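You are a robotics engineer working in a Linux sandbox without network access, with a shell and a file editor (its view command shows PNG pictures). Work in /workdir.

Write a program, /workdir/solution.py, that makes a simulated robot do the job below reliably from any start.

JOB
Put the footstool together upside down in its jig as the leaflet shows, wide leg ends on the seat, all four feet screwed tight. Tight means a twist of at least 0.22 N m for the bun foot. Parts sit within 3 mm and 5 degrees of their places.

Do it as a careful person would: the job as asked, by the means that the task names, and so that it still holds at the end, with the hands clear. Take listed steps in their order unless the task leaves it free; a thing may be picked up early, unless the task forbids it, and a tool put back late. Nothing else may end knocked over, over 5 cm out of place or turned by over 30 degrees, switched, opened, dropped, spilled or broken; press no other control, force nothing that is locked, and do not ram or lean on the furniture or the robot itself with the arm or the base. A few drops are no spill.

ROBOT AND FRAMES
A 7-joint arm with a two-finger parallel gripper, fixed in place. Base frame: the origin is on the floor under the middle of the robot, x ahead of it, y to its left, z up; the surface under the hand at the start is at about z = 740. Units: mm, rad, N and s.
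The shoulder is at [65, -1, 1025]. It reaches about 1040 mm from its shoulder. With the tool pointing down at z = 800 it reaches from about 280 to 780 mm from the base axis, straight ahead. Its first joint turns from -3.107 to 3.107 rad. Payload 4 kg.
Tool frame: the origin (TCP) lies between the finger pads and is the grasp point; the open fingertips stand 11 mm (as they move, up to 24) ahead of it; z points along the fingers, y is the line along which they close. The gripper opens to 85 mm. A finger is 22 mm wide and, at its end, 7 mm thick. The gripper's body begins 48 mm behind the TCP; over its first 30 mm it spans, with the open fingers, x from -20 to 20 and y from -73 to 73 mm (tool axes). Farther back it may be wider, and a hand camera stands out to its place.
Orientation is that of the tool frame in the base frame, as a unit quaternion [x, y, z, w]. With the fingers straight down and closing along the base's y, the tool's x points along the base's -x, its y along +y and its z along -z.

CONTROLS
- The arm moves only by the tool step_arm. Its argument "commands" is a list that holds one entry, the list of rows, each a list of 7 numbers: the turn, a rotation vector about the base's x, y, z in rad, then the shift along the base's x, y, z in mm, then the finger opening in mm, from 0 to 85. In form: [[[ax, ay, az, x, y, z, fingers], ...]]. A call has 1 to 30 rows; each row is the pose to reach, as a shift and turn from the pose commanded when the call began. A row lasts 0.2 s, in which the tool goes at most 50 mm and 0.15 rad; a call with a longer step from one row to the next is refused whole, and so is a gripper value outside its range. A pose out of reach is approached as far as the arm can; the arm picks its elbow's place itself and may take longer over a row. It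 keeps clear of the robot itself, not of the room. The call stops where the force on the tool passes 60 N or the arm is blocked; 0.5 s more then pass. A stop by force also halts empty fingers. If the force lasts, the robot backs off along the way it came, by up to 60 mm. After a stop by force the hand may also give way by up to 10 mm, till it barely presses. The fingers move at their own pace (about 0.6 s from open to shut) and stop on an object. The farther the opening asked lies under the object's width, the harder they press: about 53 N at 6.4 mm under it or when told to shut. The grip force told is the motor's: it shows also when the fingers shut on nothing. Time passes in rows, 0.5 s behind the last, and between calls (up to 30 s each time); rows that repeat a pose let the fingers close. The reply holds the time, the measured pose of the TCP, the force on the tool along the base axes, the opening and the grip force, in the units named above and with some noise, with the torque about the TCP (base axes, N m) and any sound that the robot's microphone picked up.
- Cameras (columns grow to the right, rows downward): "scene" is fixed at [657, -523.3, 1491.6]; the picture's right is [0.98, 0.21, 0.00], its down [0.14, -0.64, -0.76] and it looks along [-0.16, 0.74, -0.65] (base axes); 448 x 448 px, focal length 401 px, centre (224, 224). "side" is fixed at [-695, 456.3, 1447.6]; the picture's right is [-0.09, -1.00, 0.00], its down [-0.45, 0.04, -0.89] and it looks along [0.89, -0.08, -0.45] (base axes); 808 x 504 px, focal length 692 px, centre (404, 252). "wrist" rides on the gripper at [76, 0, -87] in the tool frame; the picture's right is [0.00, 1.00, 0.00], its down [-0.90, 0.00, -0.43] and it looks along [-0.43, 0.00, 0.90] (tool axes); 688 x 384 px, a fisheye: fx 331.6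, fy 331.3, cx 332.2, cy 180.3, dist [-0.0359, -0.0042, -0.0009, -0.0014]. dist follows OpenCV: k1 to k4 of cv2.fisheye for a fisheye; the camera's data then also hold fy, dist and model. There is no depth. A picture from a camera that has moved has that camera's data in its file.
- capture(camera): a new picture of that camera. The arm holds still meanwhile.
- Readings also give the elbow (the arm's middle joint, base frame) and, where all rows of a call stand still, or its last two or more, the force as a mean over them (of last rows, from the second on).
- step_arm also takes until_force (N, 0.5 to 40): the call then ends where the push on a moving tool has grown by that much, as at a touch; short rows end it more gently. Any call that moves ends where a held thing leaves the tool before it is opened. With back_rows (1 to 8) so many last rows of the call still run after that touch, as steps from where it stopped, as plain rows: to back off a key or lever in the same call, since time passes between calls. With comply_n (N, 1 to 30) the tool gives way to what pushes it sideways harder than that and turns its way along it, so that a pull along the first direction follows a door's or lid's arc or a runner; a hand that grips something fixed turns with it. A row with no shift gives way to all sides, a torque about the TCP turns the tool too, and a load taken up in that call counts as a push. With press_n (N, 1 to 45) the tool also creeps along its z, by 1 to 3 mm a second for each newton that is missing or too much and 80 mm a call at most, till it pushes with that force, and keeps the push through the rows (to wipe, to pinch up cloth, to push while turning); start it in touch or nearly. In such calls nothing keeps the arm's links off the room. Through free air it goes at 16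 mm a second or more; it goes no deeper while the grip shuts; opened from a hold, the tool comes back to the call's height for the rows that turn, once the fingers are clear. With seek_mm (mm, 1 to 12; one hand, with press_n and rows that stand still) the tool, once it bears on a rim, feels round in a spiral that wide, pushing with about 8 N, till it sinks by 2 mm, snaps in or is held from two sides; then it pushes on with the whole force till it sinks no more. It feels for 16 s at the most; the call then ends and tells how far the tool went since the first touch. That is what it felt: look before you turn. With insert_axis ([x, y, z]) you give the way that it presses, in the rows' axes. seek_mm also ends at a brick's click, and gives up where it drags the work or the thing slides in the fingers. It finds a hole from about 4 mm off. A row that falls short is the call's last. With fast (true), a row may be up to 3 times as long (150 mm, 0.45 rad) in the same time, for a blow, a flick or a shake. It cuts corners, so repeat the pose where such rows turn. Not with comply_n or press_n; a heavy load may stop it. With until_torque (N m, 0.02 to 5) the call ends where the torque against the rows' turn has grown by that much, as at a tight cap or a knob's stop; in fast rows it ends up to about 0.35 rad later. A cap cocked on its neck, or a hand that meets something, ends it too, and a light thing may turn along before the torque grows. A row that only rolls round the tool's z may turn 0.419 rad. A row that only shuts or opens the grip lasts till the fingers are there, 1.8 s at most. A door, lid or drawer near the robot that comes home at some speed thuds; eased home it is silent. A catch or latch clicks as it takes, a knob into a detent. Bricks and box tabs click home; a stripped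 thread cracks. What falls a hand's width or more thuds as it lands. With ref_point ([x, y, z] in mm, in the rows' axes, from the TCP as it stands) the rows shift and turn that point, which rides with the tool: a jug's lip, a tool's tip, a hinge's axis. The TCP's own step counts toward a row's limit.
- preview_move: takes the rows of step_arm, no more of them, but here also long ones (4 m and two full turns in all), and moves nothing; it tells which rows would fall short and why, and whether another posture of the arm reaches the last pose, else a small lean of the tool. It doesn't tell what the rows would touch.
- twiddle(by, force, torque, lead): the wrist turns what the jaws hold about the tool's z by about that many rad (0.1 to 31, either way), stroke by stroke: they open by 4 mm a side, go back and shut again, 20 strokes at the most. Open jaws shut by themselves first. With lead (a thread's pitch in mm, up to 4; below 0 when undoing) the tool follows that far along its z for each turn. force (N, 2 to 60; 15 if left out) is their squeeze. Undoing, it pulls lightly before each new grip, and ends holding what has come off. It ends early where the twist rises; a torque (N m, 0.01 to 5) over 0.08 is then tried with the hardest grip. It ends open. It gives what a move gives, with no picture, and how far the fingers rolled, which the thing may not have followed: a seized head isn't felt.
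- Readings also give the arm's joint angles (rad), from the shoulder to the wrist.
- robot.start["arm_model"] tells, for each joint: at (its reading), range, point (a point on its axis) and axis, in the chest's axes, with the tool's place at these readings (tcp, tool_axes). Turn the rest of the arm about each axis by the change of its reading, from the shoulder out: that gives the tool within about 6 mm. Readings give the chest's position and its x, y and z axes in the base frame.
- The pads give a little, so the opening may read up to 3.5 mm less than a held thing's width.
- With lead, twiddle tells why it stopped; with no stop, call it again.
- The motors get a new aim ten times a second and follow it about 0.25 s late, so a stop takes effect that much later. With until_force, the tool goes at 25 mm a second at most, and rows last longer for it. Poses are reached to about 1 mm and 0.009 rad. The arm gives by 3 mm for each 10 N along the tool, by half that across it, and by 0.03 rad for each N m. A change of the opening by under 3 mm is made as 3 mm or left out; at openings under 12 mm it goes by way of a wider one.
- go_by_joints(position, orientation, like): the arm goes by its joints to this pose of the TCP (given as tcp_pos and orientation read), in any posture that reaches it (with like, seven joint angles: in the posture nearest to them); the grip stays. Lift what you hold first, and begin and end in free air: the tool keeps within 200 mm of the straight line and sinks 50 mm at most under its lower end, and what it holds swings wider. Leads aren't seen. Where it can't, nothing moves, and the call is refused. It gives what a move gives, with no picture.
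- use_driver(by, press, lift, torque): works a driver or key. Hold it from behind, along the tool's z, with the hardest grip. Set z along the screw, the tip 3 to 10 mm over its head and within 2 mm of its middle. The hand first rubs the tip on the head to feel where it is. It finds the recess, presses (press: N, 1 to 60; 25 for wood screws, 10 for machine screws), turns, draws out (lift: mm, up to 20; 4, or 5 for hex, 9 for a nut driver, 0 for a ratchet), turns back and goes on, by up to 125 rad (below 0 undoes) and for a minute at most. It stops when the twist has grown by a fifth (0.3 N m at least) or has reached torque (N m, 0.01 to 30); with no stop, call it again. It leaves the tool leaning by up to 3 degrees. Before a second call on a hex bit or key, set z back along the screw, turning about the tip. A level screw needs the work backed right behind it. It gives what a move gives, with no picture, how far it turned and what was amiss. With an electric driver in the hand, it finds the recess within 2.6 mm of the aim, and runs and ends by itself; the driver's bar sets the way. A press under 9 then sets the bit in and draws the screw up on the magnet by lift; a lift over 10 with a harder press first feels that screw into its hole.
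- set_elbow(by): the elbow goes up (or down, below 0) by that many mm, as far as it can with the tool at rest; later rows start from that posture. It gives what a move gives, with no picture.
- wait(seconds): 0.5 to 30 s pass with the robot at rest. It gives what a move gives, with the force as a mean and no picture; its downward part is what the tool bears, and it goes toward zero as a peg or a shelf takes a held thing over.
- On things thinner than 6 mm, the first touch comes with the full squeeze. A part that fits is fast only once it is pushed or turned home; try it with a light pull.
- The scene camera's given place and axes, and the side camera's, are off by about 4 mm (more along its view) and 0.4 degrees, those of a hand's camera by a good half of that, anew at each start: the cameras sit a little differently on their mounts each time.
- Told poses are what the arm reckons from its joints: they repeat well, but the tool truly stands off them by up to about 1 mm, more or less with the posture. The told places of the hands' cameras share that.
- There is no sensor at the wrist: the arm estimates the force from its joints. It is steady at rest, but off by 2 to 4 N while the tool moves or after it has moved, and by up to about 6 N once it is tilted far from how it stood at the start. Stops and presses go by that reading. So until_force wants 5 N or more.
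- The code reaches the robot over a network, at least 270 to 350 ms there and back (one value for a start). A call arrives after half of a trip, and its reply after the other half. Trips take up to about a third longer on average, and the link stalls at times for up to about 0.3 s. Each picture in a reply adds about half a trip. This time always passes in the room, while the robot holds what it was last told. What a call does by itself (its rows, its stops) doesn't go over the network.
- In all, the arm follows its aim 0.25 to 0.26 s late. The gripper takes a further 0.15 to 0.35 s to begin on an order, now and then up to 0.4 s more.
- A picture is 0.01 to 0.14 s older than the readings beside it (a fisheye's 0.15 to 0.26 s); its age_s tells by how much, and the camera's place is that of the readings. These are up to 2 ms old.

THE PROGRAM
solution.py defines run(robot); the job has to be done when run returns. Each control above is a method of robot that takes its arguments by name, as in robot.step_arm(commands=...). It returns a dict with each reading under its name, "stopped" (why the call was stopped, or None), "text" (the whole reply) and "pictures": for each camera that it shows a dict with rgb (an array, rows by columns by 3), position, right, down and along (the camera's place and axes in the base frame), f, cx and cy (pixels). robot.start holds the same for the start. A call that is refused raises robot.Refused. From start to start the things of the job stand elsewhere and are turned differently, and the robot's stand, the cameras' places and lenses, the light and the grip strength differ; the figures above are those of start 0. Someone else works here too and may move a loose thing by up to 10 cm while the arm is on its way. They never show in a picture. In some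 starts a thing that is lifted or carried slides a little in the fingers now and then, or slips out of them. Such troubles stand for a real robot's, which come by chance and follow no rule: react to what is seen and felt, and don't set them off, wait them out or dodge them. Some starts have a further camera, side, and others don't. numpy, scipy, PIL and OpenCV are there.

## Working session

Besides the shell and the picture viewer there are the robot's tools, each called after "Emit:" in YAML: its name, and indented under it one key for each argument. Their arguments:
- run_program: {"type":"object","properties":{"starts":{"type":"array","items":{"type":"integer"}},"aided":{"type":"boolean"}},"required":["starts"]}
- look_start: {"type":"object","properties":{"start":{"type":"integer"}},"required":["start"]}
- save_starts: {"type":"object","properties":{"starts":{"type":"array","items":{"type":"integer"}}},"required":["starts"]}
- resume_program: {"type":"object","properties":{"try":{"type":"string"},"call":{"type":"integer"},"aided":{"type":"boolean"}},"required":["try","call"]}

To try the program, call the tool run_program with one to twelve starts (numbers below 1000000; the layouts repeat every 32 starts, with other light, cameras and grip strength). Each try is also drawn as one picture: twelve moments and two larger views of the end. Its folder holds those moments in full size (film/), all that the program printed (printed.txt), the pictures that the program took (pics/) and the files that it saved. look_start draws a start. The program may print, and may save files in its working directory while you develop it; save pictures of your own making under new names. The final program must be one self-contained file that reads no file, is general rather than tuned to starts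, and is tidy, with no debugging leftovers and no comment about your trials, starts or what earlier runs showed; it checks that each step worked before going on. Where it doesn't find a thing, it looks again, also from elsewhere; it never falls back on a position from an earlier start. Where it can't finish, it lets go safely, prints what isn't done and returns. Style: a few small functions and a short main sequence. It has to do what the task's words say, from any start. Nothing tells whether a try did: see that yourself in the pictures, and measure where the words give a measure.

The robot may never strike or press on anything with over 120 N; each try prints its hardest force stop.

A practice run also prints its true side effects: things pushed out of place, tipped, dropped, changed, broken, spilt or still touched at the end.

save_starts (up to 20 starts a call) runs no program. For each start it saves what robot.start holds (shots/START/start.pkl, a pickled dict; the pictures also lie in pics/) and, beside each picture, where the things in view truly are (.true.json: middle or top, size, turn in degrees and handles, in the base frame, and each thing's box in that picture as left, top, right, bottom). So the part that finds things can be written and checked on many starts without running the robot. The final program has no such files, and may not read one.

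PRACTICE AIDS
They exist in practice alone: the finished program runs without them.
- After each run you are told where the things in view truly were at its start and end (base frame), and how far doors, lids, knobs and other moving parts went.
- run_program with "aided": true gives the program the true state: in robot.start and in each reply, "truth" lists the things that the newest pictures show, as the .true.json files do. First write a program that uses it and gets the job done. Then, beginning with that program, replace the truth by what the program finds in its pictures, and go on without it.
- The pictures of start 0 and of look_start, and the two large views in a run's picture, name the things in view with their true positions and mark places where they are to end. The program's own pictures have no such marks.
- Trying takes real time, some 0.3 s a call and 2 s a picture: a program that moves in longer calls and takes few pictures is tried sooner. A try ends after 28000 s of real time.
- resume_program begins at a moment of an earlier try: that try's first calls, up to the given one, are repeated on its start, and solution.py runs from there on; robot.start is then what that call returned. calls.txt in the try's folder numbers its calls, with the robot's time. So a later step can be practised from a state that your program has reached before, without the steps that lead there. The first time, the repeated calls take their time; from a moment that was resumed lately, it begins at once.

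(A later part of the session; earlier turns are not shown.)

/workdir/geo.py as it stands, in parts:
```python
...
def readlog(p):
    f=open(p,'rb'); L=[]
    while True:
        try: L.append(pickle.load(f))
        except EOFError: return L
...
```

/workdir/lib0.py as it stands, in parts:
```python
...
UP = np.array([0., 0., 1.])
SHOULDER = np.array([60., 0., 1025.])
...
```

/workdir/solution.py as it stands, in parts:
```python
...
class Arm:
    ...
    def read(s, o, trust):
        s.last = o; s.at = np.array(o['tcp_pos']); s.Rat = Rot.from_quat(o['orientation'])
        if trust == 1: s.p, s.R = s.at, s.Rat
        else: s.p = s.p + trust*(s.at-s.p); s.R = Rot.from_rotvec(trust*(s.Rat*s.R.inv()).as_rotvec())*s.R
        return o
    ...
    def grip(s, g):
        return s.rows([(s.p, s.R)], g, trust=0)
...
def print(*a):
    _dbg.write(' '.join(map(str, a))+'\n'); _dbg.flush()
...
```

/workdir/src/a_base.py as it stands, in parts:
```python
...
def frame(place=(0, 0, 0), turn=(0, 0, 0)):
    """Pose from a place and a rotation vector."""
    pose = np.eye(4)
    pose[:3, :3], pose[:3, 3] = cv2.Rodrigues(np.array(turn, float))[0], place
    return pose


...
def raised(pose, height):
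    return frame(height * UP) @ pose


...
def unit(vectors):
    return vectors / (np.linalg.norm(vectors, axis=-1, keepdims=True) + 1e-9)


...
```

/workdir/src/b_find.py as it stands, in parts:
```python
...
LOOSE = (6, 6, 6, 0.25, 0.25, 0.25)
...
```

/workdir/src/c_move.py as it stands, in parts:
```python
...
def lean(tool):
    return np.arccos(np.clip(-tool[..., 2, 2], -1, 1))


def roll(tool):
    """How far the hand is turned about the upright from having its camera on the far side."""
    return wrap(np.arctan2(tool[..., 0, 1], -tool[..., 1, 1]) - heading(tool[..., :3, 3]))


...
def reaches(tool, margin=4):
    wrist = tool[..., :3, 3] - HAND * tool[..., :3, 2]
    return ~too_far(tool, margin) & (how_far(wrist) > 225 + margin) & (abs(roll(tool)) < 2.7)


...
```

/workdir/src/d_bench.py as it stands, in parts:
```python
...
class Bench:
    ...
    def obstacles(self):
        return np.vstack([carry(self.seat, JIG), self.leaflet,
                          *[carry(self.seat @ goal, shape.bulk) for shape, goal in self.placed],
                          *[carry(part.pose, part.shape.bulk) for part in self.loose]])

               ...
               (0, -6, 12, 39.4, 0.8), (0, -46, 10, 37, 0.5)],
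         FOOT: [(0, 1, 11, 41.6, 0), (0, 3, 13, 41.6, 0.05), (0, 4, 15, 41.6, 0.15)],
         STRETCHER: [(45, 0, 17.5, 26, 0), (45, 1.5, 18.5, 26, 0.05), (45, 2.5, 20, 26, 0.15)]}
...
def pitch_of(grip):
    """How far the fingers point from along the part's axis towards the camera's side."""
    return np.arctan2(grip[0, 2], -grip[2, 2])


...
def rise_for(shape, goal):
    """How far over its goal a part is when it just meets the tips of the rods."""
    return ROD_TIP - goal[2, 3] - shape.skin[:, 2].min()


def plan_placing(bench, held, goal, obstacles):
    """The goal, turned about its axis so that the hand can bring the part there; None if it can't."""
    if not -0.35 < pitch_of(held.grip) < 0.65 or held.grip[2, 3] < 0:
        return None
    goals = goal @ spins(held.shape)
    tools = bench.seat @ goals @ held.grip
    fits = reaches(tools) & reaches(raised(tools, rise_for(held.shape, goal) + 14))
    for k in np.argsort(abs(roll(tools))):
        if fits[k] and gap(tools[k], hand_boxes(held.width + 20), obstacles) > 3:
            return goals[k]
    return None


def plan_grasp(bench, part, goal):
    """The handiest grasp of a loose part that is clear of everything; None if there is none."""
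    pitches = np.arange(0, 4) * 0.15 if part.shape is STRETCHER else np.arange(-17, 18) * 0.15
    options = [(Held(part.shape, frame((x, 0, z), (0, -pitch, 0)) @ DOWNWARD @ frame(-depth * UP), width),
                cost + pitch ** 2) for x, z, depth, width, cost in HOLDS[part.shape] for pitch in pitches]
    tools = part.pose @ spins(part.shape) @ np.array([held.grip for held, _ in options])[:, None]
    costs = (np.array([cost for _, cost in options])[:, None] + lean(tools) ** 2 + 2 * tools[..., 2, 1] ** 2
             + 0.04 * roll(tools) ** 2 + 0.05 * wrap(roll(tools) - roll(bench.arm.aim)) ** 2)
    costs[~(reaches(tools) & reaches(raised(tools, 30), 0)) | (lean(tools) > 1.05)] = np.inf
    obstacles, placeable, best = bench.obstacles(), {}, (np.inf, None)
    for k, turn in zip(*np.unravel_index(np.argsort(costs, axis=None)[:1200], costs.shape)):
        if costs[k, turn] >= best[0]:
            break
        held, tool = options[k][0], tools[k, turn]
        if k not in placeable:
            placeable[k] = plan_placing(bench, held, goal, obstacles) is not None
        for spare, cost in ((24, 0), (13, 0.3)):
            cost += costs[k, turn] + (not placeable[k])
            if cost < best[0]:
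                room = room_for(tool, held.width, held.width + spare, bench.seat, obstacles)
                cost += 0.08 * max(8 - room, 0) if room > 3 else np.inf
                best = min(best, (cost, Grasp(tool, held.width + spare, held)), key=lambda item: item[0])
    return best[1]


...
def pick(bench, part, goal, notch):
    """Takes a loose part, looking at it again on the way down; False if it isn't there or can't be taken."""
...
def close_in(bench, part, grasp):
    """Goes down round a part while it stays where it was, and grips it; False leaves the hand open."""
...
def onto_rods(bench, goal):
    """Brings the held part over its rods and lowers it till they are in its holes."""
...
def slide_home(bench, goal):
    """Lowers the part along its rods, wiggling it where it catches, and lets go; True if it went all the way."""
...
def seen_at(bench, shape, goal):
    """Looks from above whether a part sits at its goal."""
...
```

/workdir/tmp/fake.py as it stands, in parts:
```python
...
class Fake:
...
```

```bash
cd /workdir && df -h /workdir | tail -1 && du -sh runs && python3 - <<'E'
def sub(f,pairs):
    s=open(f).read()
    for a,b in pairs:
        assert a in s,(f,a)
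        s=s.replace(a,b)
    open(f,'w').write(s)
sub('src/d_bench.py',[
("def plan_placing(bench, held, goal, obstacles):","def plan_placing(bench, held, goal, obstacles, margin=1):"),
("fits = reaches(tools) & reaches(raised(tools, rise_for(held.shape, goal) + 14))","fits = reaches(tools, margin) & reaches(raised(tools, rise_for(held.shape, goal) + 14), margin)"),
("obstacles, placeable, best = bench.obstacles(), {}, (np.inf, None)","obstacles, placing, best = bench.obstacles(), {}, (np.inf, None)"),
('''        if k not in placeable:
            placeable[k] = plan_placing(bench, held, goal, obstacles) is not None
''','''        if k not in placing:
            end = plan_placing(bench, held, goal, obstacles, 10)
            placing[k] = 1 if end is None else 0.06 * roll(bench.seat @ end @ held.grip) ** 2
'''),
("cost += costs[k, turn] + (not placeable[k])","cost += costs[k, turn] + placing[k]"),
("cost + pitch ** 2) for x","cost + (pitch - 0.04) ** 2) for x"),
("(0, 4, 15, 41.6, 0.15)],","(0, 4, 15, 41.6, 0.15), (0, -2, 14, 41.4, 0.3)],"),
])
E
cat > src/z_debug.py <<'E'


# ---- debug tail
import pickle, time, traceback
np.set_printoptions(precision=2, suppress=True, linewidth=200)
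_dbg = open('dbg.txt', 'w')
_R = None
LIMIT = 1250
def _say(*a):
    _dbg.write(f'[{_R.n} t{_R.t:.0f}] ' + ' '.join(map(str, a)) + '\n'); _dbg.flush()
class _Over(BaseException): pass
class _Log:
    def __init__(s, robot):
        s.r = robot; s.start = robot.start; s.Refused = robot.Refused; s.n = 0; s.t = 0; s.f = open('log.pkl', 'wb')
        pickle.dump(('start', {}, s.start), s.f)
    def __getattr__(s, name):
        def call(**kw):
            if s.t > LIMIT: raise _Over()
            try: o = getattr(s.r, name)(**kw)
            except s.Refused as e:
                _say('REFUSED', name, e); pickle.dump(('refused', kw, {'text': str(e)}), s.f); s.n += 1; raise
            s.n += 1; s.t = o.get('time_s', s.t)
            pickle.dump((name, kw, o), s.f); s.f.flush()
            if o.get('stopped'): _say('   stop:', o['stopped'][:70], o.get('tcp_pos'), o.get('ft_force'))
            for k in o:
                if 'heard' in k or 'reach' in k: _say('   NOTE', k, o[k])
            return o
        return call
def _brief(x):
    if isinstance(x, Shape): return x.name
    if isinstance(x, Part): return f'{x.shape.name}{x.pose[:3,3].round()} up{x.pose[2,2]:.2f} q{x.quality:.2f}' + (' N' if x.notch else '')
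    if isinstance(x, Grasp): return f'lean {lean(x.tool):.2f} roll {roll(x.tool):.2f} pitch {pitch_of(x.held.grip):.2f} z {x.held.grip[2,3]:.0f} open {x.opening:.0f}'
    if isinstance(x, list): return '; '.join(map(_brief, x))
    if isinstance(x, np.ndarray): return str(x[:3, 3]) if x.shape == (4, 4) else str(x)
    return str(x) if x is None or isinstance(x, (bool, np.bool_, float)) else ''
def _trace(name):
    f = globals()[name]
    def g(*a, **k):
        t = time.process_time()
        try: r = f(*a, **k)
        except Upset as e: _say(name, 'UPSET', e); raise
        _say(name, _brief(a[1]) if len(a) > 1 else '', '->', _brief(r), f'({time.process_time()-t:.1f}s)')
        return r
    globals()[name] = g
for _n in ('find_seat', 'find_parts', 'pick', 'plan_grasp', 'close_in', 'park', 'onto_rods', 'slide_home', 'seen_at', 'screw', 'recover', 'install'): _trace(_n)
_fit = fit
def fit(shape, guess, views, slack, *a):
    r = _fit(shape, guess, views, slack, *a)
    if slack is not LOOSE:
        d = np.linalg.inv(guess) @ r[0]
        _say('      fit', shape.name, r[0][:3, 3].round(1), 'moved', d[:3, 3].round(1), Rotation.from_matrix(d[:3, :3]).as_rotvec().round(2), f'q{r[1]:.2f}', r[2][:3, 3].round(1) if len(slack) > 6 else '')
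    return r
_run = run
def run(robot):
    global _R
    _R = _Log(robot)
    try: _run(_R)
    except _Over: print('time limit of the debug build')
    except Exception: _say(traceback.format_exc()); raise
    _say('end')
E
cat > build.sh <<'E'
#!/bin/bash
cd /workdir; cat src/a_base.py src/b_find.py src/c_move.py src/d_bench.py > solution.py
[ "$1" = final ] || cat src/z_debug.py >> solution.py
E
chmod +x build.sh; ./build.sh
export OMP_NUM_THREADS=1 OPENBLAS_NUM_THREADS=1
(python3 tmp/fake.py 2 0 23 30 > tmp/f1.txt 2>&1 &) ; python3 tmp/fake.py 1 9 10 13 slip > tmp/f2.txt 2>&1; sleep 2; cat tmp/f1.txt tmp/f2.txt | cut -c1-400
cat > tmp/t2.py <<'E'
import sys,os,resource
src=open('tmp/fake.py').read().split("if __name__")[0]
exec(src)
VERB=False; CNT=collections.Counter(); R=Fake(3); code=open('solution.py').read(); os.chdir('/tmp'); G={}; exec(code,G); G['run'](R)
print(resource.getrusage(0).ru_maxrss/1e3)
E
python3 tmp/t2.py; head -40 /tmp/dbg.txt | cut -c1-220
```

```text
/dev/vda        252G  2.1G   80G   3% /
482M	runs
== layout 2 The footstool is assembled and its feet are tight.
   sim 536 calls 261 real 31 warn [] fails {'seen_at': 1, 'recover': 1} parks 0 z [863, 863, 863, 863, 926, 926, 948, 948, 948, 948]
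== layout 0 The footstool is assembled and its feet are tight.
   sim 575 calls 289 real 34 warn [] fails {'recover': 1} parks 1 z [863, 863, 863, 863, 926, 926, 948, 948, 948, 948]
== layout 23 The footstool is assembled and its feet are tight.
   sim 554 calls 273 real 29 warn [] fails {'seen_at': 1, 'recover': 1} parks 1 z [863, 863, 863, 863, 926, 926, 948, 948, 948, 948]
== layout 30 The footstool is assembled and its feet are tight.
   sim 589 calls 292 real 30 warn [] fails {'seen_at': 1, 'recover': 1} parks 2 z [863, 863, 863, 863, 926, 926, 948, 948, 948, 948]
== layout 1 Not done: laying the stretchers on the legs, and what follows it.
   sim 474 calls 263 real 67 warn [(41, '(slip)'), (105, 'held touches jig'), (139, '(slip)')] fails {'recover': 6, 'seen_at': 1, 'plan_grasp': 13, 'pick': 8} parks 1 z [863, 863, 863, 863, 926, 816, 766, 766, 766, 766]
== layout 9 The footstool is assembled and its feet are tight.
   sim 703 calls 381 real 42 warn [(41, '(slip)'), (123, 'hand touches stretcher'), (137, '(slip)'), (138, 'hand touches stretcher'), (170, 'hand under surface'), (338, '(slip)')] fails {'recover': 5} parks 1 z [863, 863, 863, 863, 926, 926, 948, 948, 948, 948]
== layout 10 The footstool is assembled and its feet are tight.
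   sim 610 calls 302 real 33 warn [(169, '(slip)')] fails {'recover': 4} parks 0 z [863, 863, 863, 863, 926, 926, 948, 948, 948, 948]
== layout 13 The footstool is assembled and its feet are tight.
   sim 923 calls 499 real 93 warn [(23, '(slip)'), (82, 'held touches jig'), (82, 'held touches leg'), (84, '(slip)'), (103, 'hand touches leg'), (137, 'held touches leg'), (139, '(slip)'), (150, 'hand touches leg'), (152, 'held touches leg'), (154, 'hand touches leg'), (154, 'held touches leg'), (154, 'hand touches leg'), (154, 'held touches leg'), (154, '(slip)'), (167, 'hand touches jig'), (167
The footstool is assembled and its feet are tight.
198.692
[3 t9]       fit seat [486.  234.5 809. ] moved [ 6.  -2.4  1. ] [ 0.  0. -0.] q0.99 
[13 t27]       fit seat [488.2 233.9 809. ] moved [ 1.2 -2.   0. ] [0. 0. 0.] q0.99 [ 2.  -2.2 -0.6]
[13 t27] find_seat  -> True (2.7s)
[15 t31] find_parts [488.23 233.93 808.97] -> leg[191. 340. 814.] up1.00 q1.00; leg[374. 469. 808.] up1.00 q1.00; leg[288. 410. 808.] up1.00 q0.98; leg[345. 523. 808.] up1.00 q0.97 (2.2s)
[15 t31] plan_grasp leg[191. 340. 814.] up1.00 q1.00 -> lean 0.00 roll 0.00 pitch 0.00 z 49 open 54 (0.0s)
[17 t33] find_parts [488.23 233.93 808.97] -> leg[287. 409. 808.] up1.00 q1.00; leg[190. 339. 808.] up1.00 q1.00 (1.2s)
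[17 t33] plan_grasp leg[190. 339. 808.] up1.00 q1.00 -> lean 0.00 roll 0.00 pitch 0.00 z 49 open 54 (0.0s)
[19 t35]       fit leg [189.2 338.5 808.9] moved [-0.9  0.1  1. ] [0. 0. 0.] q0.99 
[21 t38]       fit leg [189.2 338.5 808.8] moved [-0.9  0.   0.8] [ 0.  0. -0.] q0.98 
[23 t39]       fit leg [189.2 338.6 808.8] moved [ 0.1 -0.   0.9] [0. 0. 0.] q0.99 [-0.  0.  0.]
[23 t39] close_in leg[190. 339. 808.] up1.00 q1.00 -> True (0.6s)
[23 t39] pick leg[191. 340. 814.] up1.00 q1.00 -> True (2.0s)
[25 t45]       fit leg [ 598.6  234.1 1018.1] moved [ 0.2 -0.   0.2] [ 0. -0.  0.] q0.96 [-0.  0.  0.]
[25 t45]       fit seat [488.2 233.8 809. ] moved [-0.1 -0.   0. ] [0. 0. 0.] q1.00 
[28 t48]       fit leg [598.3 233.9 992.8] moved [-0. -0. -0.] [ 0. -0.  0.] q0.96 [-0.  0.  0.]
[28 t48] onto_rods [ 78. -78.  55.] -> True (0.7s)
[29 t55]    stop: force [597.8992688550884, 233.7449910505055, 912.2441804382678] None
[30 t56]    stop: force [597.9631878363717, 233.65240443714933, 912.4453492116253] None
[31 t57] slide_home [ 78. -78.  55.] -> True (0.1s)
[33 t59]       fit leg [599.4 234.4 866.2] moved [ 1.1 -0.3  2.3] [ 0.  0. -0.] q0.98 
[33 t59] seen_at leg -> True (0.2s)
[33 t59] install leg -> True (5.5s)
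[33 t59] plan_grasp leg[287. 409. 808.] up1.00 q1.00 -> lean 0.00 roll 0.00 pitch 0.00 z 49 open 54 (0.0s)
[35 t63] find_parts [488.17 233.81 808.99] -> leg[374. 469. 808.] up1.00 q1.00; leg[289. 410. 808.] up1.00 q0.99 (1.1s)
[35 t63] plan_grasp leg[289. 410. 808.] up1.00 q0.99 -> lean 0.00 roll 0.00 pitch 0.00 z 49 open 54 (0.0s)
[37 t64]       fit leg [288.3 409.5 808.9] moved [-0.5 -0.   1. ] [-0.  0. -0.] q0.99 
[39 t68]       fit leg [288.2 409.4 808.7] moved [-0.5  0.   0.8] [ 0.  0. -0.] q0.99 
[41 t69]       fit leg [288.3 409.4 808.7] moved [-0.   0.   0.9] [0. 0. 0.] q0.98 [0. 0. 0.]
[41 t69] close_in leg[289. 410. 808.] up1.00 q0.99 -> True (0.5s)
[41 t69] pick leg[287. 409. 808.] up1.00 q1.00 -> True (2.0s)
[43 t74]       fit leg [ 488.3  123.5 1018. ] moved [0. 0. 0.] [-0.  0. -0.] q0.98 [0. 0. 0.]
[43 t74]       fit seat [488.1 234.  808.8] moved [ 0.1  0.1 -0.1] [0. 0. 0.] q0.98 
[46 t77]       fit leg [488.3 123.7 992.9] moved [ 0.  0. -0.] [ 0. -0. -0.] q0.97 [0. 0. 0.]
[46 t77] onto_rods [-78. -78.  55.] -> True (0.6s)
[47 t84]    stop: force [488.0645344683182, 123.8417374600618, 911.661204051607] None
[48 t85]    stop: force [488.04170842382223, 123.6666955023683, 911.83435198168] None
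[49 t86] slide_home [-78. -78.  55.] -> True (0.1s)
[51 t88]       fit leg [489.1 123.8 865.8] moved [ 0.7 -0.5  2. ] [ 0.  0. -0.] q0.99 
[51 t88] seen_at leg -> True (0.2s)
[51 t88] install leg -> True (2.9s)
```

```bash
cd /workdir && ./build.sh
```

```text
(no output)
```

Emit:
run_program:
  starts: [1,9,2,6,0,23]

```text
start 1: the program ran to its end; ended at 756 s after 341 calls; force stops 0; side effects: none; picture: runs/011_start1/film.png
truly, at the start (base frame, mm): turned stool leg middle [321.0, 127.0, 807.0], turned 28.0 degrees; turned stool leg middle [579.0, 151.0, 807.0], turned -3.0 degrees; turned stool leg middle [315.0, 240.0, 807.0], turned 116.0 degrees; turned stool leg middle [561.0, 223.0, 807.0], turned -39.0 degrees; notched stretcher middle [450.0, -325.0, 760.0], turned 0.0 degrees; notched stretcher middle [450.0, -390.0, 760.0], turned 0.0 degrees; bun foot middle [321.0, -468.0, 766.0], turned -26.0 degrees; bun foot middle [409.0, -449.0, 766.0], turned -156.0 degrees; bun foot middle [376.0, -548.0, 766.0], turned 45.0 degrees; bun foot middle [500.0, -498.0, 766.0], turned 78.0 degrees; padded stool top middle [460.0, -130.0, 850.0], turned -90.0 degrees; stool jig middle [430.0, -130.0, 761.0], turned -90.0 degrees; footstool leaflet middle [764.0, -155.0, 873.0], turned -81.0 degrees
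truly, at the end (base frame, mm): turned stool leg middle [539.0, -210.0, 863.0], turned -29.0 degrees; turned stool leg middle [385.0, -50.0, 863.0], turned -35.0 degrees; turned stool leg middle [382.0, -207.0, 863.0], turned 44.0 degrees; turned stool leg middle [541.0, -53.0, 863.0], turned -62.0 degrees; notched stretcher middle [462.0, -130.0, 926.0], turned 134.0 degrees; notched stretcher middle [463.0, -130.0, 926.0], turned 44.0 degrees; bun foot middle [541.0, -53.0, 948.0], turned 28.0 degrees; bun foot middle [539.0, -209.0, 948.0], turned -171.0 degrees; bun foot middle [383.0, -206.0, 948.0], turned 75.0 degrees; bun foot middle [386.0, -50.0, 948.0], turned 112.0 degrees; padded stool top middle [462.0, -130.0, 850.0], turned -91.0 degrees; stool jig middle [430.0, -130.0, 761.0], turned -90.0 degrees
The footstool is assembled and its feet are tight.

start 9: the program ran to its end; ended at 680 s after 276 calls; force stops 0; side effects: none; picture: runs/011_start9/film.png
truly, at the start (base frame, mm): turned stool leg middle [377.0, 350.0, 807.0], turned -103.0 degrees; turned stool leg middle [547.0, 205.0, 807.0], turned 23.0 degrees; turned stool leg middle [338.0, 280.0, 807.0], turned -35.0 degrees; turned stool leg middle [491.0, 269.0, 807.0], turned -99.0 degrees; notched stretcher middle [450.0, -225.0, 760.0], turned 0.0 degrees; notched stretcher middle [450.0, -290.0, 760.0], turned 0.0 degrees; bun foot middle [293.0, -362.0, 766.0], turned 146.0 degrees; bun foot middle [375.0, -501.0, 754.0], turned 93.0 degrees; bun foot middle [269.0, -282.0, 766.0], turned 46.0 degrees; bun foot middle [561.0, -444.0, 766.0], turned -100.0 degrees; padded stool top middle [460.0, -30.0, 850.0], turned -90.0 degrees; stool jig middle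 [430.0, -30.0, 761.0], turned -90.0 degrees; footstool leaflet middle [745.0, 61.0, 873.0], turned -87.0 degrees
truly, at the end (base frame, mm): turned stool leg middle [380.0, -107.0, 863.0], turned -166.0 degrees; turned stool leg middle [539.0, 48.0, 863.0], turned 0.0 degrees; turned stool leg middle [537.0, -109.0, 863.0], turned -96.0 degrees; turned stool leg middle [382.0, 49.0, 863.0], turned -117.0 degrees; notched stretcher middle [460.0, -30.0, 926.0], turned -46.0 degrees; notched stretcher middle [461.0, -30.0, 926.0], turned 44.0 degrees; bun foot middle [537.0, -108.0, 948.0], turned 157.0 degrees; bun foot middle [381.0, -106.0, 948.0], turned 126.0 degrees; bun foot middle [539.0, 48.0, 948.0], turned 94.0 degrees; bun foot middle [383.0, 50.0, 948.0], turned -63.0 degrees; padded stool top middle [460.0, -29.0, 850.0], turned -91.0 degrees; stool jig middle [430.0, -30.0, 761.0], turned -90.0 degrees; footstool leaflet middle [745.0, 61.0, 873.0], turned -87.0 degrees
The footstool is assembled and its feet are tight.

start 2: the program ran to its end; ended at 754 s after 286 calls; force stops 0; side effects: none; picture: runs/011_start2/film.png
truly, at the start (base frame, mm): turned stool leg middle [262.0, 585.0, 807.0], turned -165.0 degrees; turned stool leg middle [380.0, 605.0, 807.0], turned -153.0 degrees; turned stool leg middle [295.0, 527.0, 807.0], turned -39.0 degrees; turned stool leg middle [440.0, 690.0, 807.0], turned 114.0 degrees; notched stretcher middle [689.0, 230.0, 760.0], turned 45.0 degrees; notched stretcher middle [735.0, 184.0, 760.0], turned 45.0 degrees; bun foot middle [735.0, 5.0, 766.0], turned 31.0 degrees; bun foot middle [757.0, 127.0, 766.0], turned -172.0 degrees; bun foot middle [605.0, 68.0,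 766.0], turned -152.0 degrees; bun foot middle [894.0, 120.0, 766.0], turned -169.0 degrees; padded stool top middle [559.0, 375.0, 850.0], turned -45.0 degrees; stool jig middle [537.0, 354.0, 761.0], turned -45.0 degrees
truly, at the end (base frame, mm): turned stool leg middle [666.0, 374.0, 863.0], turned 153.0 degrees; turned stool leg middle [557.0, 484.0, 863.0], turned -170.0 degrees; turned stool leg middle [556.0, 265.0, 863.0], turned -74.0 degrees; turned stool leg middle [445.0, 376.0, 863.0], turned 98.0 degrees; notched stretcher middle [556.0, 375.0, 926.0], turned 0.0 degrees; notched stretcher middle [556.0, 376.0, 926.0], turned 90.0 degrees; bun foot middle [667.0, 374.0, 948.0], turned 27.0 degrees; bun foot middle [557.0, 485.0, 948.0], turned -155.0 degrees; bun foot middle [446.0, 376.0, 948.0], turned -130.0 degrees; bun foot middle [556.0, 265.0, 948.0], turned -166.0 degrees; padded stool top middle [556.0, 375.0, 850.0], turned -45.0 degrees; stool jig middle [537.0, 354.0, 761.0], turned -45.0 degrees
The footstool is assembled and its feet are tight.

start 6: the program ran to its end; ended at 795 s after 348 calls; force stops 0; side effects: none; picture: runs/011_start6/film.png
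truly, at the start (base frame, mm): turned stool leg middle [191.0, 447.0, 807.0], turned -78.0 degrees; turned stool leg middle [438.0, 604.0, 759.0], turned 136.0 degrees; turned stool leg middle [232.0, 298.0, 807.0], turned -111.0 degrees; turned stool leg middle [293.0, 530.0, 807.0], turned -35.0 degrees; notched stretcher middle [619.0, 89.0, 760.0], turned 45.0 degrees; notched stretcher middle [665.0, 43.0, 760.0], turned 45.0 degrees; bun foot middle [594.0, -128.0, 766.0], turned 115.0 degrees; bun foot middle [760.0, -81.0, 766.0], turned -96.0 degrees; bun foot middle [677.0, -184.0, 766.0], turned -141.0 degrees; bun foot middle [835.0, -27.0, 766.0], turned -55.0 degrees; padded stool top middle [488.0, 234.0, 850.0], turned -45.0 degrees; stool jig middle [467.0, 212.0, 761.0], turned -45.0 degrees
truly, at the end (base frame, mm): turned stool leg middle [484.0, 122.0, 863.0], turned -136.0 degrees; turned stool leg middle [374.0, 234.0, 863.0], turned -19.0 degrees; turned stool leg middle [594.0, 233.0, 863.0], turned -142.0 degrees; turned stool leg middle [485.0, 344.0, 863.0], turned -57.0 degrees; notched stretcher middle [485.0, 234.0, 926.0], turned 0.0 degrees; notched stretcher middle [485.0, 233.0, 926.0], turned 90.0 degrees; bun foot middle [595.0, 233.0, 948.0], turned 119.0 degrees; bun foot middle [485.0, 344.0, 948.0], turned -53.0 degrees; bun foot middle [485.0, 123.0, 948.0], turned -115.0 degrees; bun foot middle [375.0, 234.0, 948.0], turned -41.0 degrees; padded stool top middle [485.0, 233.0, 850.0], turned -45.0 degrees; stool jig middle [466.0, 212.0, 761.0], turned -45.0 degrees
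The footstool is assembled and its feet are tight.

start 0: the program ran to its end; ended at 1090 s after 512 calls; force stops 0; side effects: none; picture: runs/011_start0/film.png
truly, at the start (base frame, mm): turned stool leg middle [253.0, 576.0, 807.0], turned 174.0 degrees; turned stool leg middle [379.0, 543.0, 807.0], turned 77.0 degrees; turned stool leg middle [153.0, 518.0, 807.0], turned 68.0 degrees; turned stool leg middle [391.0, 678.0, 807.0], turned 180.0 degrees; notched stretcher middle [654.0, 195.0, 760.0], turned 45.0 degrees; notched stretcher middle [700.0, 149.0, 760.0], turned 45.0 degrees; bun foot middle [704.0, -57.0, 766.0], turned 77.0 degrees; bun foot middle [796.0, -63.0, 754.0], turned -70.0 degrees; bun foot middle [586.0, -36.0, 761.0], turned -49.0 degrees; bun foot middle [893.0, 197.0, 761.0], turned -38.0 degrees
truly, at the end (base frame, mm): turned stool leg middle [523.0, 230.0, 863.0], turned 132.0 degrees; turned stool leg middle [526.0, 450.0, 863.0], turned 62.0 degrees; turned stool leg middle [634.0, 339.0, 863.0], turned 16.0 degrees; turned stool leg middle [414.0, 343.0, 863.0], turned 164.0 degrees; notched stretcher middle [525.0, 342.0, 926.0], turned -1.0 degrees; notched stretcher middle [525.0, 342.0, 926.0], turned 89.0 degrees; bun foot middle [634.0, 339.0, 948.0], turned 75.0 degrees; bun foot middle [522.0, 231.0, 948.0], turned -51.0 degrees; bun foot middle [526.0, 451.0, 948.0], turned 39.0 degrees; bun foot middle [414.0, 343.0, 948.0], turned -37.0 degrees; padded stool top middle [524.0, 341.0, 850.0], turned -46.0 degrees; stool jig middle [502.0, 319.0, 761.0], turned -45.0 degrees
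The footstool is assembled and its feet are tight.

start 23: the program ran to its end; ended at 868 s after 367 calls; force stops 0; side effects: none; picture: runs/011_start23/film.png
truly, at the start (base frame, mm): turned stool leg middle [401.0, 429.0, 807.0], turned 66.0 degrees; turned stool leg middle [512.0, 503.0, 807.0], turned -135.0 degrees; turned stool leg middle [273.0, 463.0, 807.0], turned -46.0 degrees; turned stool leg middle [440.0, 480.0, 807.0], turned 151.0 degrees; notched stretcher middle [725.0, 124.0, 760.0], turned 45.0 degrees; notched stretcher middle [771.0, 78.0, 760.0], turned 45.0 degrees; bun foot middle [773.0, -111.0, 766.0], turned -115.0 degrees; bun foot middle [862.0, -5.0, 766.0], turned 55.0 degrees; bun foot middle [643.0, -58.0, 766.0], turned 146.0 degrees; bun foot middle [986.0, 77.0, 766.0], turned -3.0 degrees
truly, at the end (base frame, mm): turned stool leg middle [593.0, 161.0, 863.0], turned 29.0 degrees; turned stool leg middle [483.0, 273.0, 863.0], turned -155.0 degrees; turned stool leg middle [703.0, 272.0, 863.0], turned -82.0 degrees; turned stool leg middle [593.0, 383.0, 863.0], turned 129.0 degrees; notched stretcher middle [593.0, 272.0, 926.0], turned 0.0 degrees; notched stretcher middle [593.0, 273.0, 926.0], turned 90.0 degrees; bun foot middle [593.0, 161.0, 948.0], turned -108.0 degrees; bun foot middle [594.0, 382.0, 948.0], turned 69.0 degrees; bun foot middle [704.0, 271.0, 948.0], turned 149.0 degrees; bun foot middle [483.0, 272.0, 948.0], turned 15.0 degrees; padded stool top middle [594.0, 272.0, 850.0], turned -45.0 degrees; stool jig middle [572.0, 248.0, 761.0], turned -45.0 degrees
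The footstool is assembled and its feet are tight.
```

```bash
cd /workdir && cp -r src src_v1 && cat > tmp/d.sh <<'E'
#!/bin/bash
grep -v -E "fit |plan_grasp.*lean|find_parts|close_in.*True|the force on the tool changed|torque grew|rose to the torque|pick.*True|slide_home.*True|onto_rods.*True|seen_at.*True" runs/$1/dbg.txt | cut -c1-${2:-150}
E
chmod +x tmp/d.sh; for s in 1 9 2 6 23; do echo == $s; tmp/d.sh 011_start$s | grep -v "install.*True"; done
```

```text
== 1
[13 t29] find_seat  -> True (1.5s)
[180 t365] screw [ 78. -78. 145.] -> True (0.4s)
[231 t486] screw [-78. -78. 145.] -> True (0.4s)
[303 t636] screw [ 78.  78. 145.] -> True (0.4s)
[337 t748] screw [-78.  78. 145.] -> True (0.4s)
[341 t756] recover  -> None (0.0s)
[341 t756] end
== 9
[13 t27] find_seat  -> True (1.5s)
[85 t157] plan_grasp stretcher[ 449. -224.  758.] up0.99 q0.75 -> None (0.0s)
[160 t326] screw [ 78. -78. 145.] -> True (0.4s)
[194 t440] screw [-78. -78. 145.] -> True (0.4s)
[229 t550] screw [ 78.  78. 145.] -> True (0.4s)
[236 t565] close_in foot[ 560. -443.  767.] up1.00 q0.89 -> False (0.1s)
[272 t674] screw [-78.  78. 145.] -> True (0.4s)
[276 t680] recover  -> None (0.0s)
[276 t680] end
== 2
[13 t28] find_seat  -> True (1.5s)
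[87 t173] pick UPSET the arm fell short
[91 t181] recover  -> None (0.0s)
[146 t267] seen_at UPSET the arm fell short
[150 t273] recover  -> None (0.0s)
[167 t365] screw [ 78. -78. 145.] -> True (0.4s)
[168 t368] pick UPSET the arm fell short
[172 t377] recover  -> None (0.0s)
[206 t488] screw [-78. -78. 145.] -> True (0.4s)
[247 t628] screw [ 78.  78. 145.] -> True (0.5s)
[282 t746] screw [-78.  78. 145.] -> True (0.4s)
[286 t753] recover  -> None (0.0s)
[286 t753] end
== 6
[13 t26] find_seat  -> True (1.5s)
[86 t159] park  -> True (0.2s)
[95 t174]    stop: stopped in row 4: the held thing left the tool; the commanded pose is  [275.2, 438.9, 923.7] [-0.5, 1.8, -1.1]
[95 t174] park UPSET the part slipped out
[99 t184] recover  -> None (0.0s)
[105 t194] pick leg[296. 456. 774.] up-0.08 q0.87 -> False (1.3s)
[119 t222] park  -> True (0.1s)
[146 t266] pick stretcher[664.  44. 765.] up1.00 q0.80 -> False (2.6s)
[146 t266] plan_grasp stretcher[616.  89. 762.] up0.99 q0.73 -> None (0.0s)
[215 t441] screw [ 78. -78. 145.] -> True (0.4s)
[248 t542] screw [-78. -78. 145.] -> True (0.4s)
[305 t675] screw [ 78.  78. 145.] -> True (0.4s)
[344 t785] screw [-78.  78. 145.] -> True (0.4s)
[348 t795] recover  -> None (0.0s)
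[348 t795] end
== 23
[13 t27] find_seat  -> True (1.5s)
[93 t165] pick stretcher[771.  80. 763.] up1.00 q0.90 -> False (2.0s)
[149 t247] seen_at UPSET the arm fell short
[153 t254] recover  -> None (0.0s)
[170 t346] screw [ 78. -78. 145.] -> True (0.4s)
[203 t458] screw [-78. -78. 145.] -> True (0.4s)
[204 t461] pick UPSET the arm fell short
[208 t469] recover  -> None (0.1s)
[266 t639] screw [ 78.  78. 145.] -> True (0.6s)
[267 t644] pick UPSET the arm fell short
[271 t651] recover  -> None (0.1s)
[273 t655] plan_grasp foot[983.  80. 762.] up1.00 q0.91 -> None (0.0s)
[273 t655] pick foot[985.  78. 768.] up1.00 q0.90 -> False (1.0s)
[276 t662] pick UPSET the arm fell short
[280 t672] recover  -> None (0.1s)
[282 t675] plan_grasp foot[983.  79. 761.] up1.00 q0.85 -> None (0.0s)
[282 t675] pick foot[985.  79. 768.] up1.00 q0.93 -> False (1.2s)
[285 t683] pick UPSET the arm fell short
[289 t690] recover  -> None (0.1s)
[291 t694] plan_grasp foot[982.  79. 759.] up1.00 q0.68 -> None (0.0s)
[291 t694] pick foot[985.  80. 768.] up1.00 q0.92 -> False (1.2s)
[305 t722] park  -> True (0.2s)
[363 t861] screw [-78.  78. 145.] -> True (0.5s)
[367 t868] recover  -> None (0.0s)
[367 t868] end
```

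View /workdir/runs/011_start0/film.png

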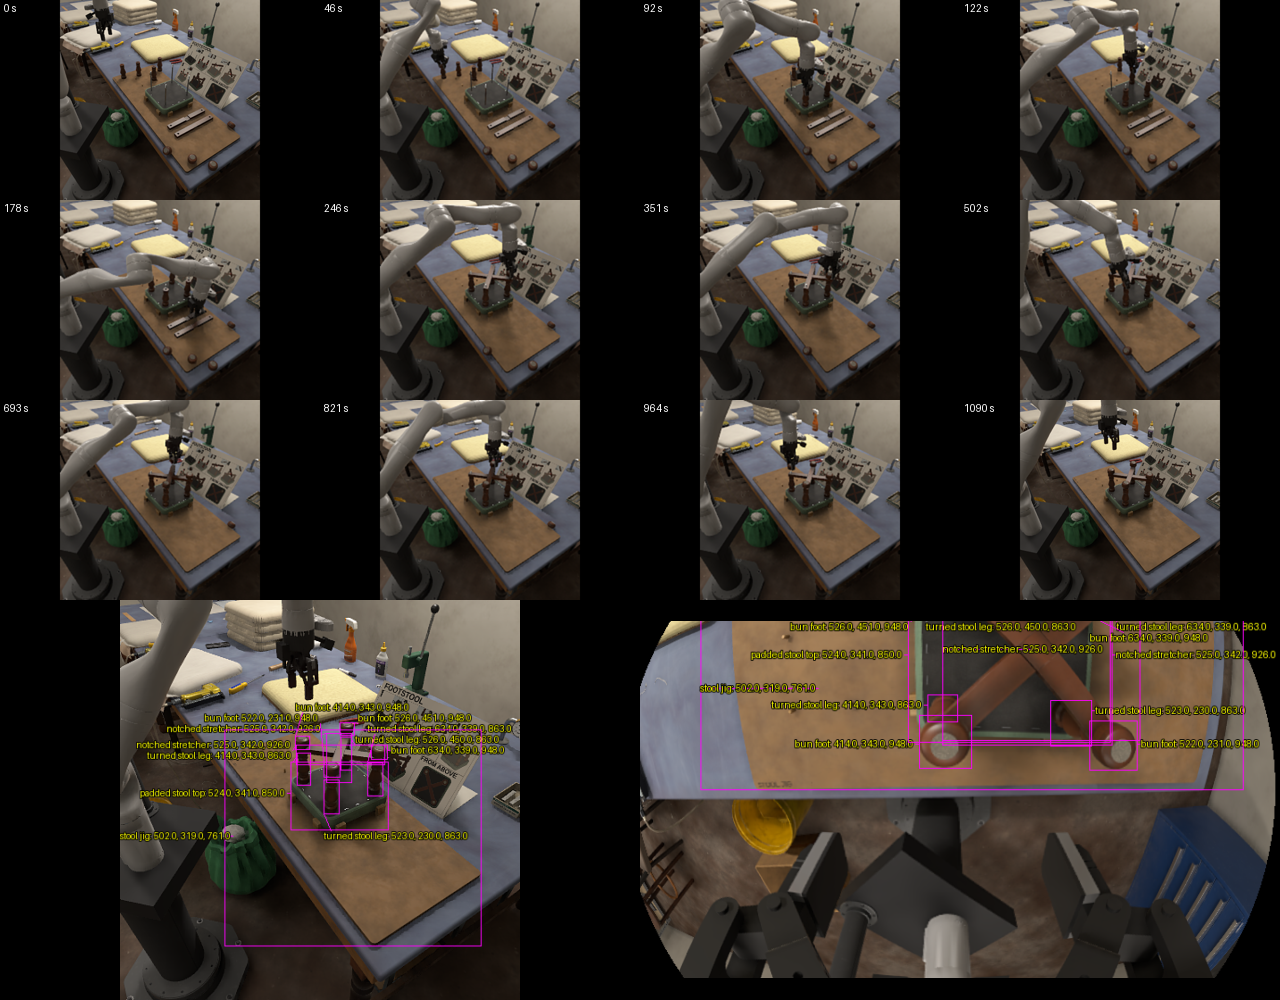

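```bash
cd /workdir && tmp/d.sh 011_start0; cat > tmp/el.py <<'E'
exec(open('tmp/vlib.py').read())
for r in sys.argv[1:]:
    L=readlog(f'runs/{r}/log.pkl'); print(r)
    out=[]
    for i,(n,k,o) in enumerate(L):
        if 'elbow' not in o: continue
        tool=frame(o['tcp_pos'],Rotation.from_quat(o['orientation']).as_rotvec()); w=tool[:3,3]-HAND*tool[:3,2]-SHOULDER; e=np.array(o['elbow'])-SHOULDER
        side=unit(np.cross(UP,w)); up=np.cross(unit(w),side); sw=np.degrees(np.arctan2(e@side,e@up))
        out.append((i,sw,o['elbow'][2],np.linalg.norm(w),o['joint angles'][6]-roll(tool)))
    out=np.array(out); print(' swivel max',abs(out[:,1]).max().round(),'elbow z min',out[:,2].min(),'len max',out[:,3].max().round(),' '.join(f'{int(a)}:{b:.0f}' for a,b,*_ in out[::4]))
E
python3 tmp/el.py 011_start{0,1,2,6,9,23}
```

```text
[13 t27] find_seat  -> True (1.5s)
[32 t64] install leg -> True (4.3s)
[49 t96] install leg -> True (1.4s)
[66 t125] install leg -> True (1.2s)
[83 t155] install leg -> True (1.1s)
[106 t197] install stretcher -> True (9.1s)
[125 t223] install stretcher -> True (1.9s)
[146 t255] onto_rods UPSET the arm fell short
[149 t259] recover  -> None (0.0s)
[164 t283] slide_home [ 78. -78. 145.] -> False (0.1s)
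[165 t284] seen_at UPSET the arm fell short
[169 t290] recover  -> None (0.0s)
[171 t291] install foot -> True (2.4s)
[188 t410] screw [ 78. -78. 145.] -> True (0.5s)
[270 t504] install foot -> True (3.4s)
[287 t594] screw [-78. -78. 145.] -> True (0.5s)
[377 t706] install foot -> True (6.4s)
[394 t823] screw [ 78.  78. 145.] -> True (0.5s)
[397 t833] pick UPSET the arm fell short
[401 t843] recover  -> None (0.1s)
[403 t847] pick foot[899. 201. 757.] up0.82 q0.72 -> False (1.0s)
[406 t855] pick UPSET the arm fell short
[410 t864] recover  -> None (0.1s)
[412 t867] pick foot[898. 200. 758.] up0.83 q0.83 -> False (1.0s)
[415 t876] pick UPSET the arm fell short
[419 t883] recover  -> None (0.1s)
[420 t886] pick UPSET the arm fell short
[424 t893] recover  -> None (0.0s)
[425 t896] pick UPSET the arm fell short
[429 t903] recover  -> None (0.1s)
[430 t906] pick UPSET the arm fell short
[434 t914] recover  -> None (0.0s)
[435 t917] pick UPSET the arm fell short
[439 t924] recover  -> None (0.1s)
[451 t947] park  -> True (0.1s)
[491 t995] install foot -> True (13.3s)
[508 t1080] screw [-78.  78. 145.] -> True (0.4s)
[512 t1089] recover  -> None (0.0s)
[512 t1089] end
011_start0
 swivel max 68.0 elbow z min 1149.0 len max 729.0 0:-0 6:-18 14:-43 22:-38 29:-41 35:-44 43:-37 48:-36 56:-41 63:-41 69:-48 77:-32 82:-33 90:-46 97:-28 102:-27 107:-38 115:-40 122:-39 128:-26 136:-31 142:-31 147:-26 152:-36 157:-35 161:-35 165:-35 169:-30 174:31 178:34 182:33 186:18 193:20 200:9 206:8 212:8 218:8 224:8 230:7 236:7 242:7 248:7 254:6 260:6 266:6 272:-55 276:-56 280:-60 284:59 290:-28 298:-26 304:-28 310:-26 316:-27 322:-26 328:-25 334:-25 340:-25 346:-24 352:-24 358:-23 364:-23 370:-22 376:-24 381:-47 385:-41 389:-49 393:35 399:35 404:-14 409:-11 415:-17 419:-10 423:-11 427:-11 431:-17 435:-18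 439:-11 446:-20 451:-26 458:-11 464:-14 470:-14 476:-15 482:-14 489:-14 494:59 498:58 502:63 506:4 511:-1
011_start1
 swivel max 72.0 elbow z min 1209.1 len max 685.0 0:7 6:16 14:-3 22:-4 29:7 35:-6 43:3 48:5 56:-1 63:4 69:0 77:-0 82:1 90:39 98:16 104:16 109:13 117:2 123:2 129:19 137:14 143:14 149:14 155:15 161:14 166:61 170:59 174:58 178:2 185:7 192:-2 198:-1 204:-2 210:-1 216:-71 220:-41 224:-58 228:53 234:20 242:5 248:5 254:5 260:4 266:5 272:4 278:4 283:4 288:-57 292:-56 296:-57 300:59 306:13 314:-0 319:-1 324:-38 328:-36 332:-36 336:3 341:-1
011_start2
 swivel max 62.0 elbow z min 1135.9 len max 730.0 0:-2 6:-20 14:-42 22:-34 29:-37 35:-40 43:-37 48:-33 55:-37 62:-40 68:-47 76:-29 82:-27 88:-42 92:-33 100:-25 106:-26 113:-32 120:-34 126:-25 134:-23 140:-23 144:-22 148:-15 153:-38 157:35 161:40 165:-7 170:-2 175:-3 183:-4 188:-4 193:-56 197:-59 201:-59 205:13 213:16 220:12 226:12 232:-43 236:-35 240:-41 244:-20 250:17 258:9 264:10 269:-56 273:-55 277:-62 281:-4 286:-41
011_start6
 swivel max 69.0 elbow z min 1155.0 len max 724.0 0:-2 6:-6 14:-26 22:-21 29:-29 35:-30 43:-17 48:-17 56:-34 63:-31 69:-27 77:-35 84:-43 89:-9 96:-13 100:-39 108:-14 116:-38 120:-20 128:-11 134:-11 140:-13 147:-12 155:-21 162:-13 168:-22 176:-25 181:-25 189:-11 196:-17 201:47 205:54 209:46 213:-16 220:-12 227:-13 233:-65 237:-69 241:-69 245:61 251:25 259:11 265:11 271:11 277:10 283:10 289:10 293:50 297:54 301:11 306:30 314:1 320:0 326:-2 331:-47 335:-46 339:-45 343:12 348:-15
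011_start9
 swivel max 72.0 elbow z min 1216.0 len max 688.0 0:-41 6:2 14:-10 22:-13 29:-4 35:-15 43:-1 48:-1 56:-10 63:-6 69:-11 77:-2 82:-2 90:-1 98:2 103:1 111:-3 118:-10 124:4 132:-3 138:-3 144:-3 148:63 152:63 156:62 161:18 169:-0 175:-0 180:47 184:54 188:14 192:10 199:21 207:14 213:13 217:59 221:62 225:60 230:13 237:17 245:15 251:-1 257:-56 261:-21 265:-67 269:-2 274:-4
011_start23
 swivel max 65.0 elbow z min 1111.0 len max 729.0 0:7 6:-9 14:-29 22:-21 29:-29 35:-29 43:-26 48:-24 56:-29 62:-31 69:-28 75:-34 83:-25 88:-24 96:-34 104:-26 109:-25 116:-35 123:-37 129:-22 137:-25 143:-25 147:-25 151:-16 156:-29 160:36 164:36 168:-14 175:-9 182:-10 188:-63 192:-61 196:-56 200:54 205:-12 209:9 217:5 223:5 229:6 235:5 241:5 247:5 252:39 256:36 260:36 264:27 269:25 274:7 279:6 285:6 289:7 296:5 303:-37 308:-3 316:-6 322:-6 328:-6 334:-6 340:-6 345:-6 350:-62 354:-60 358:-65 362:-1 367:-27
```

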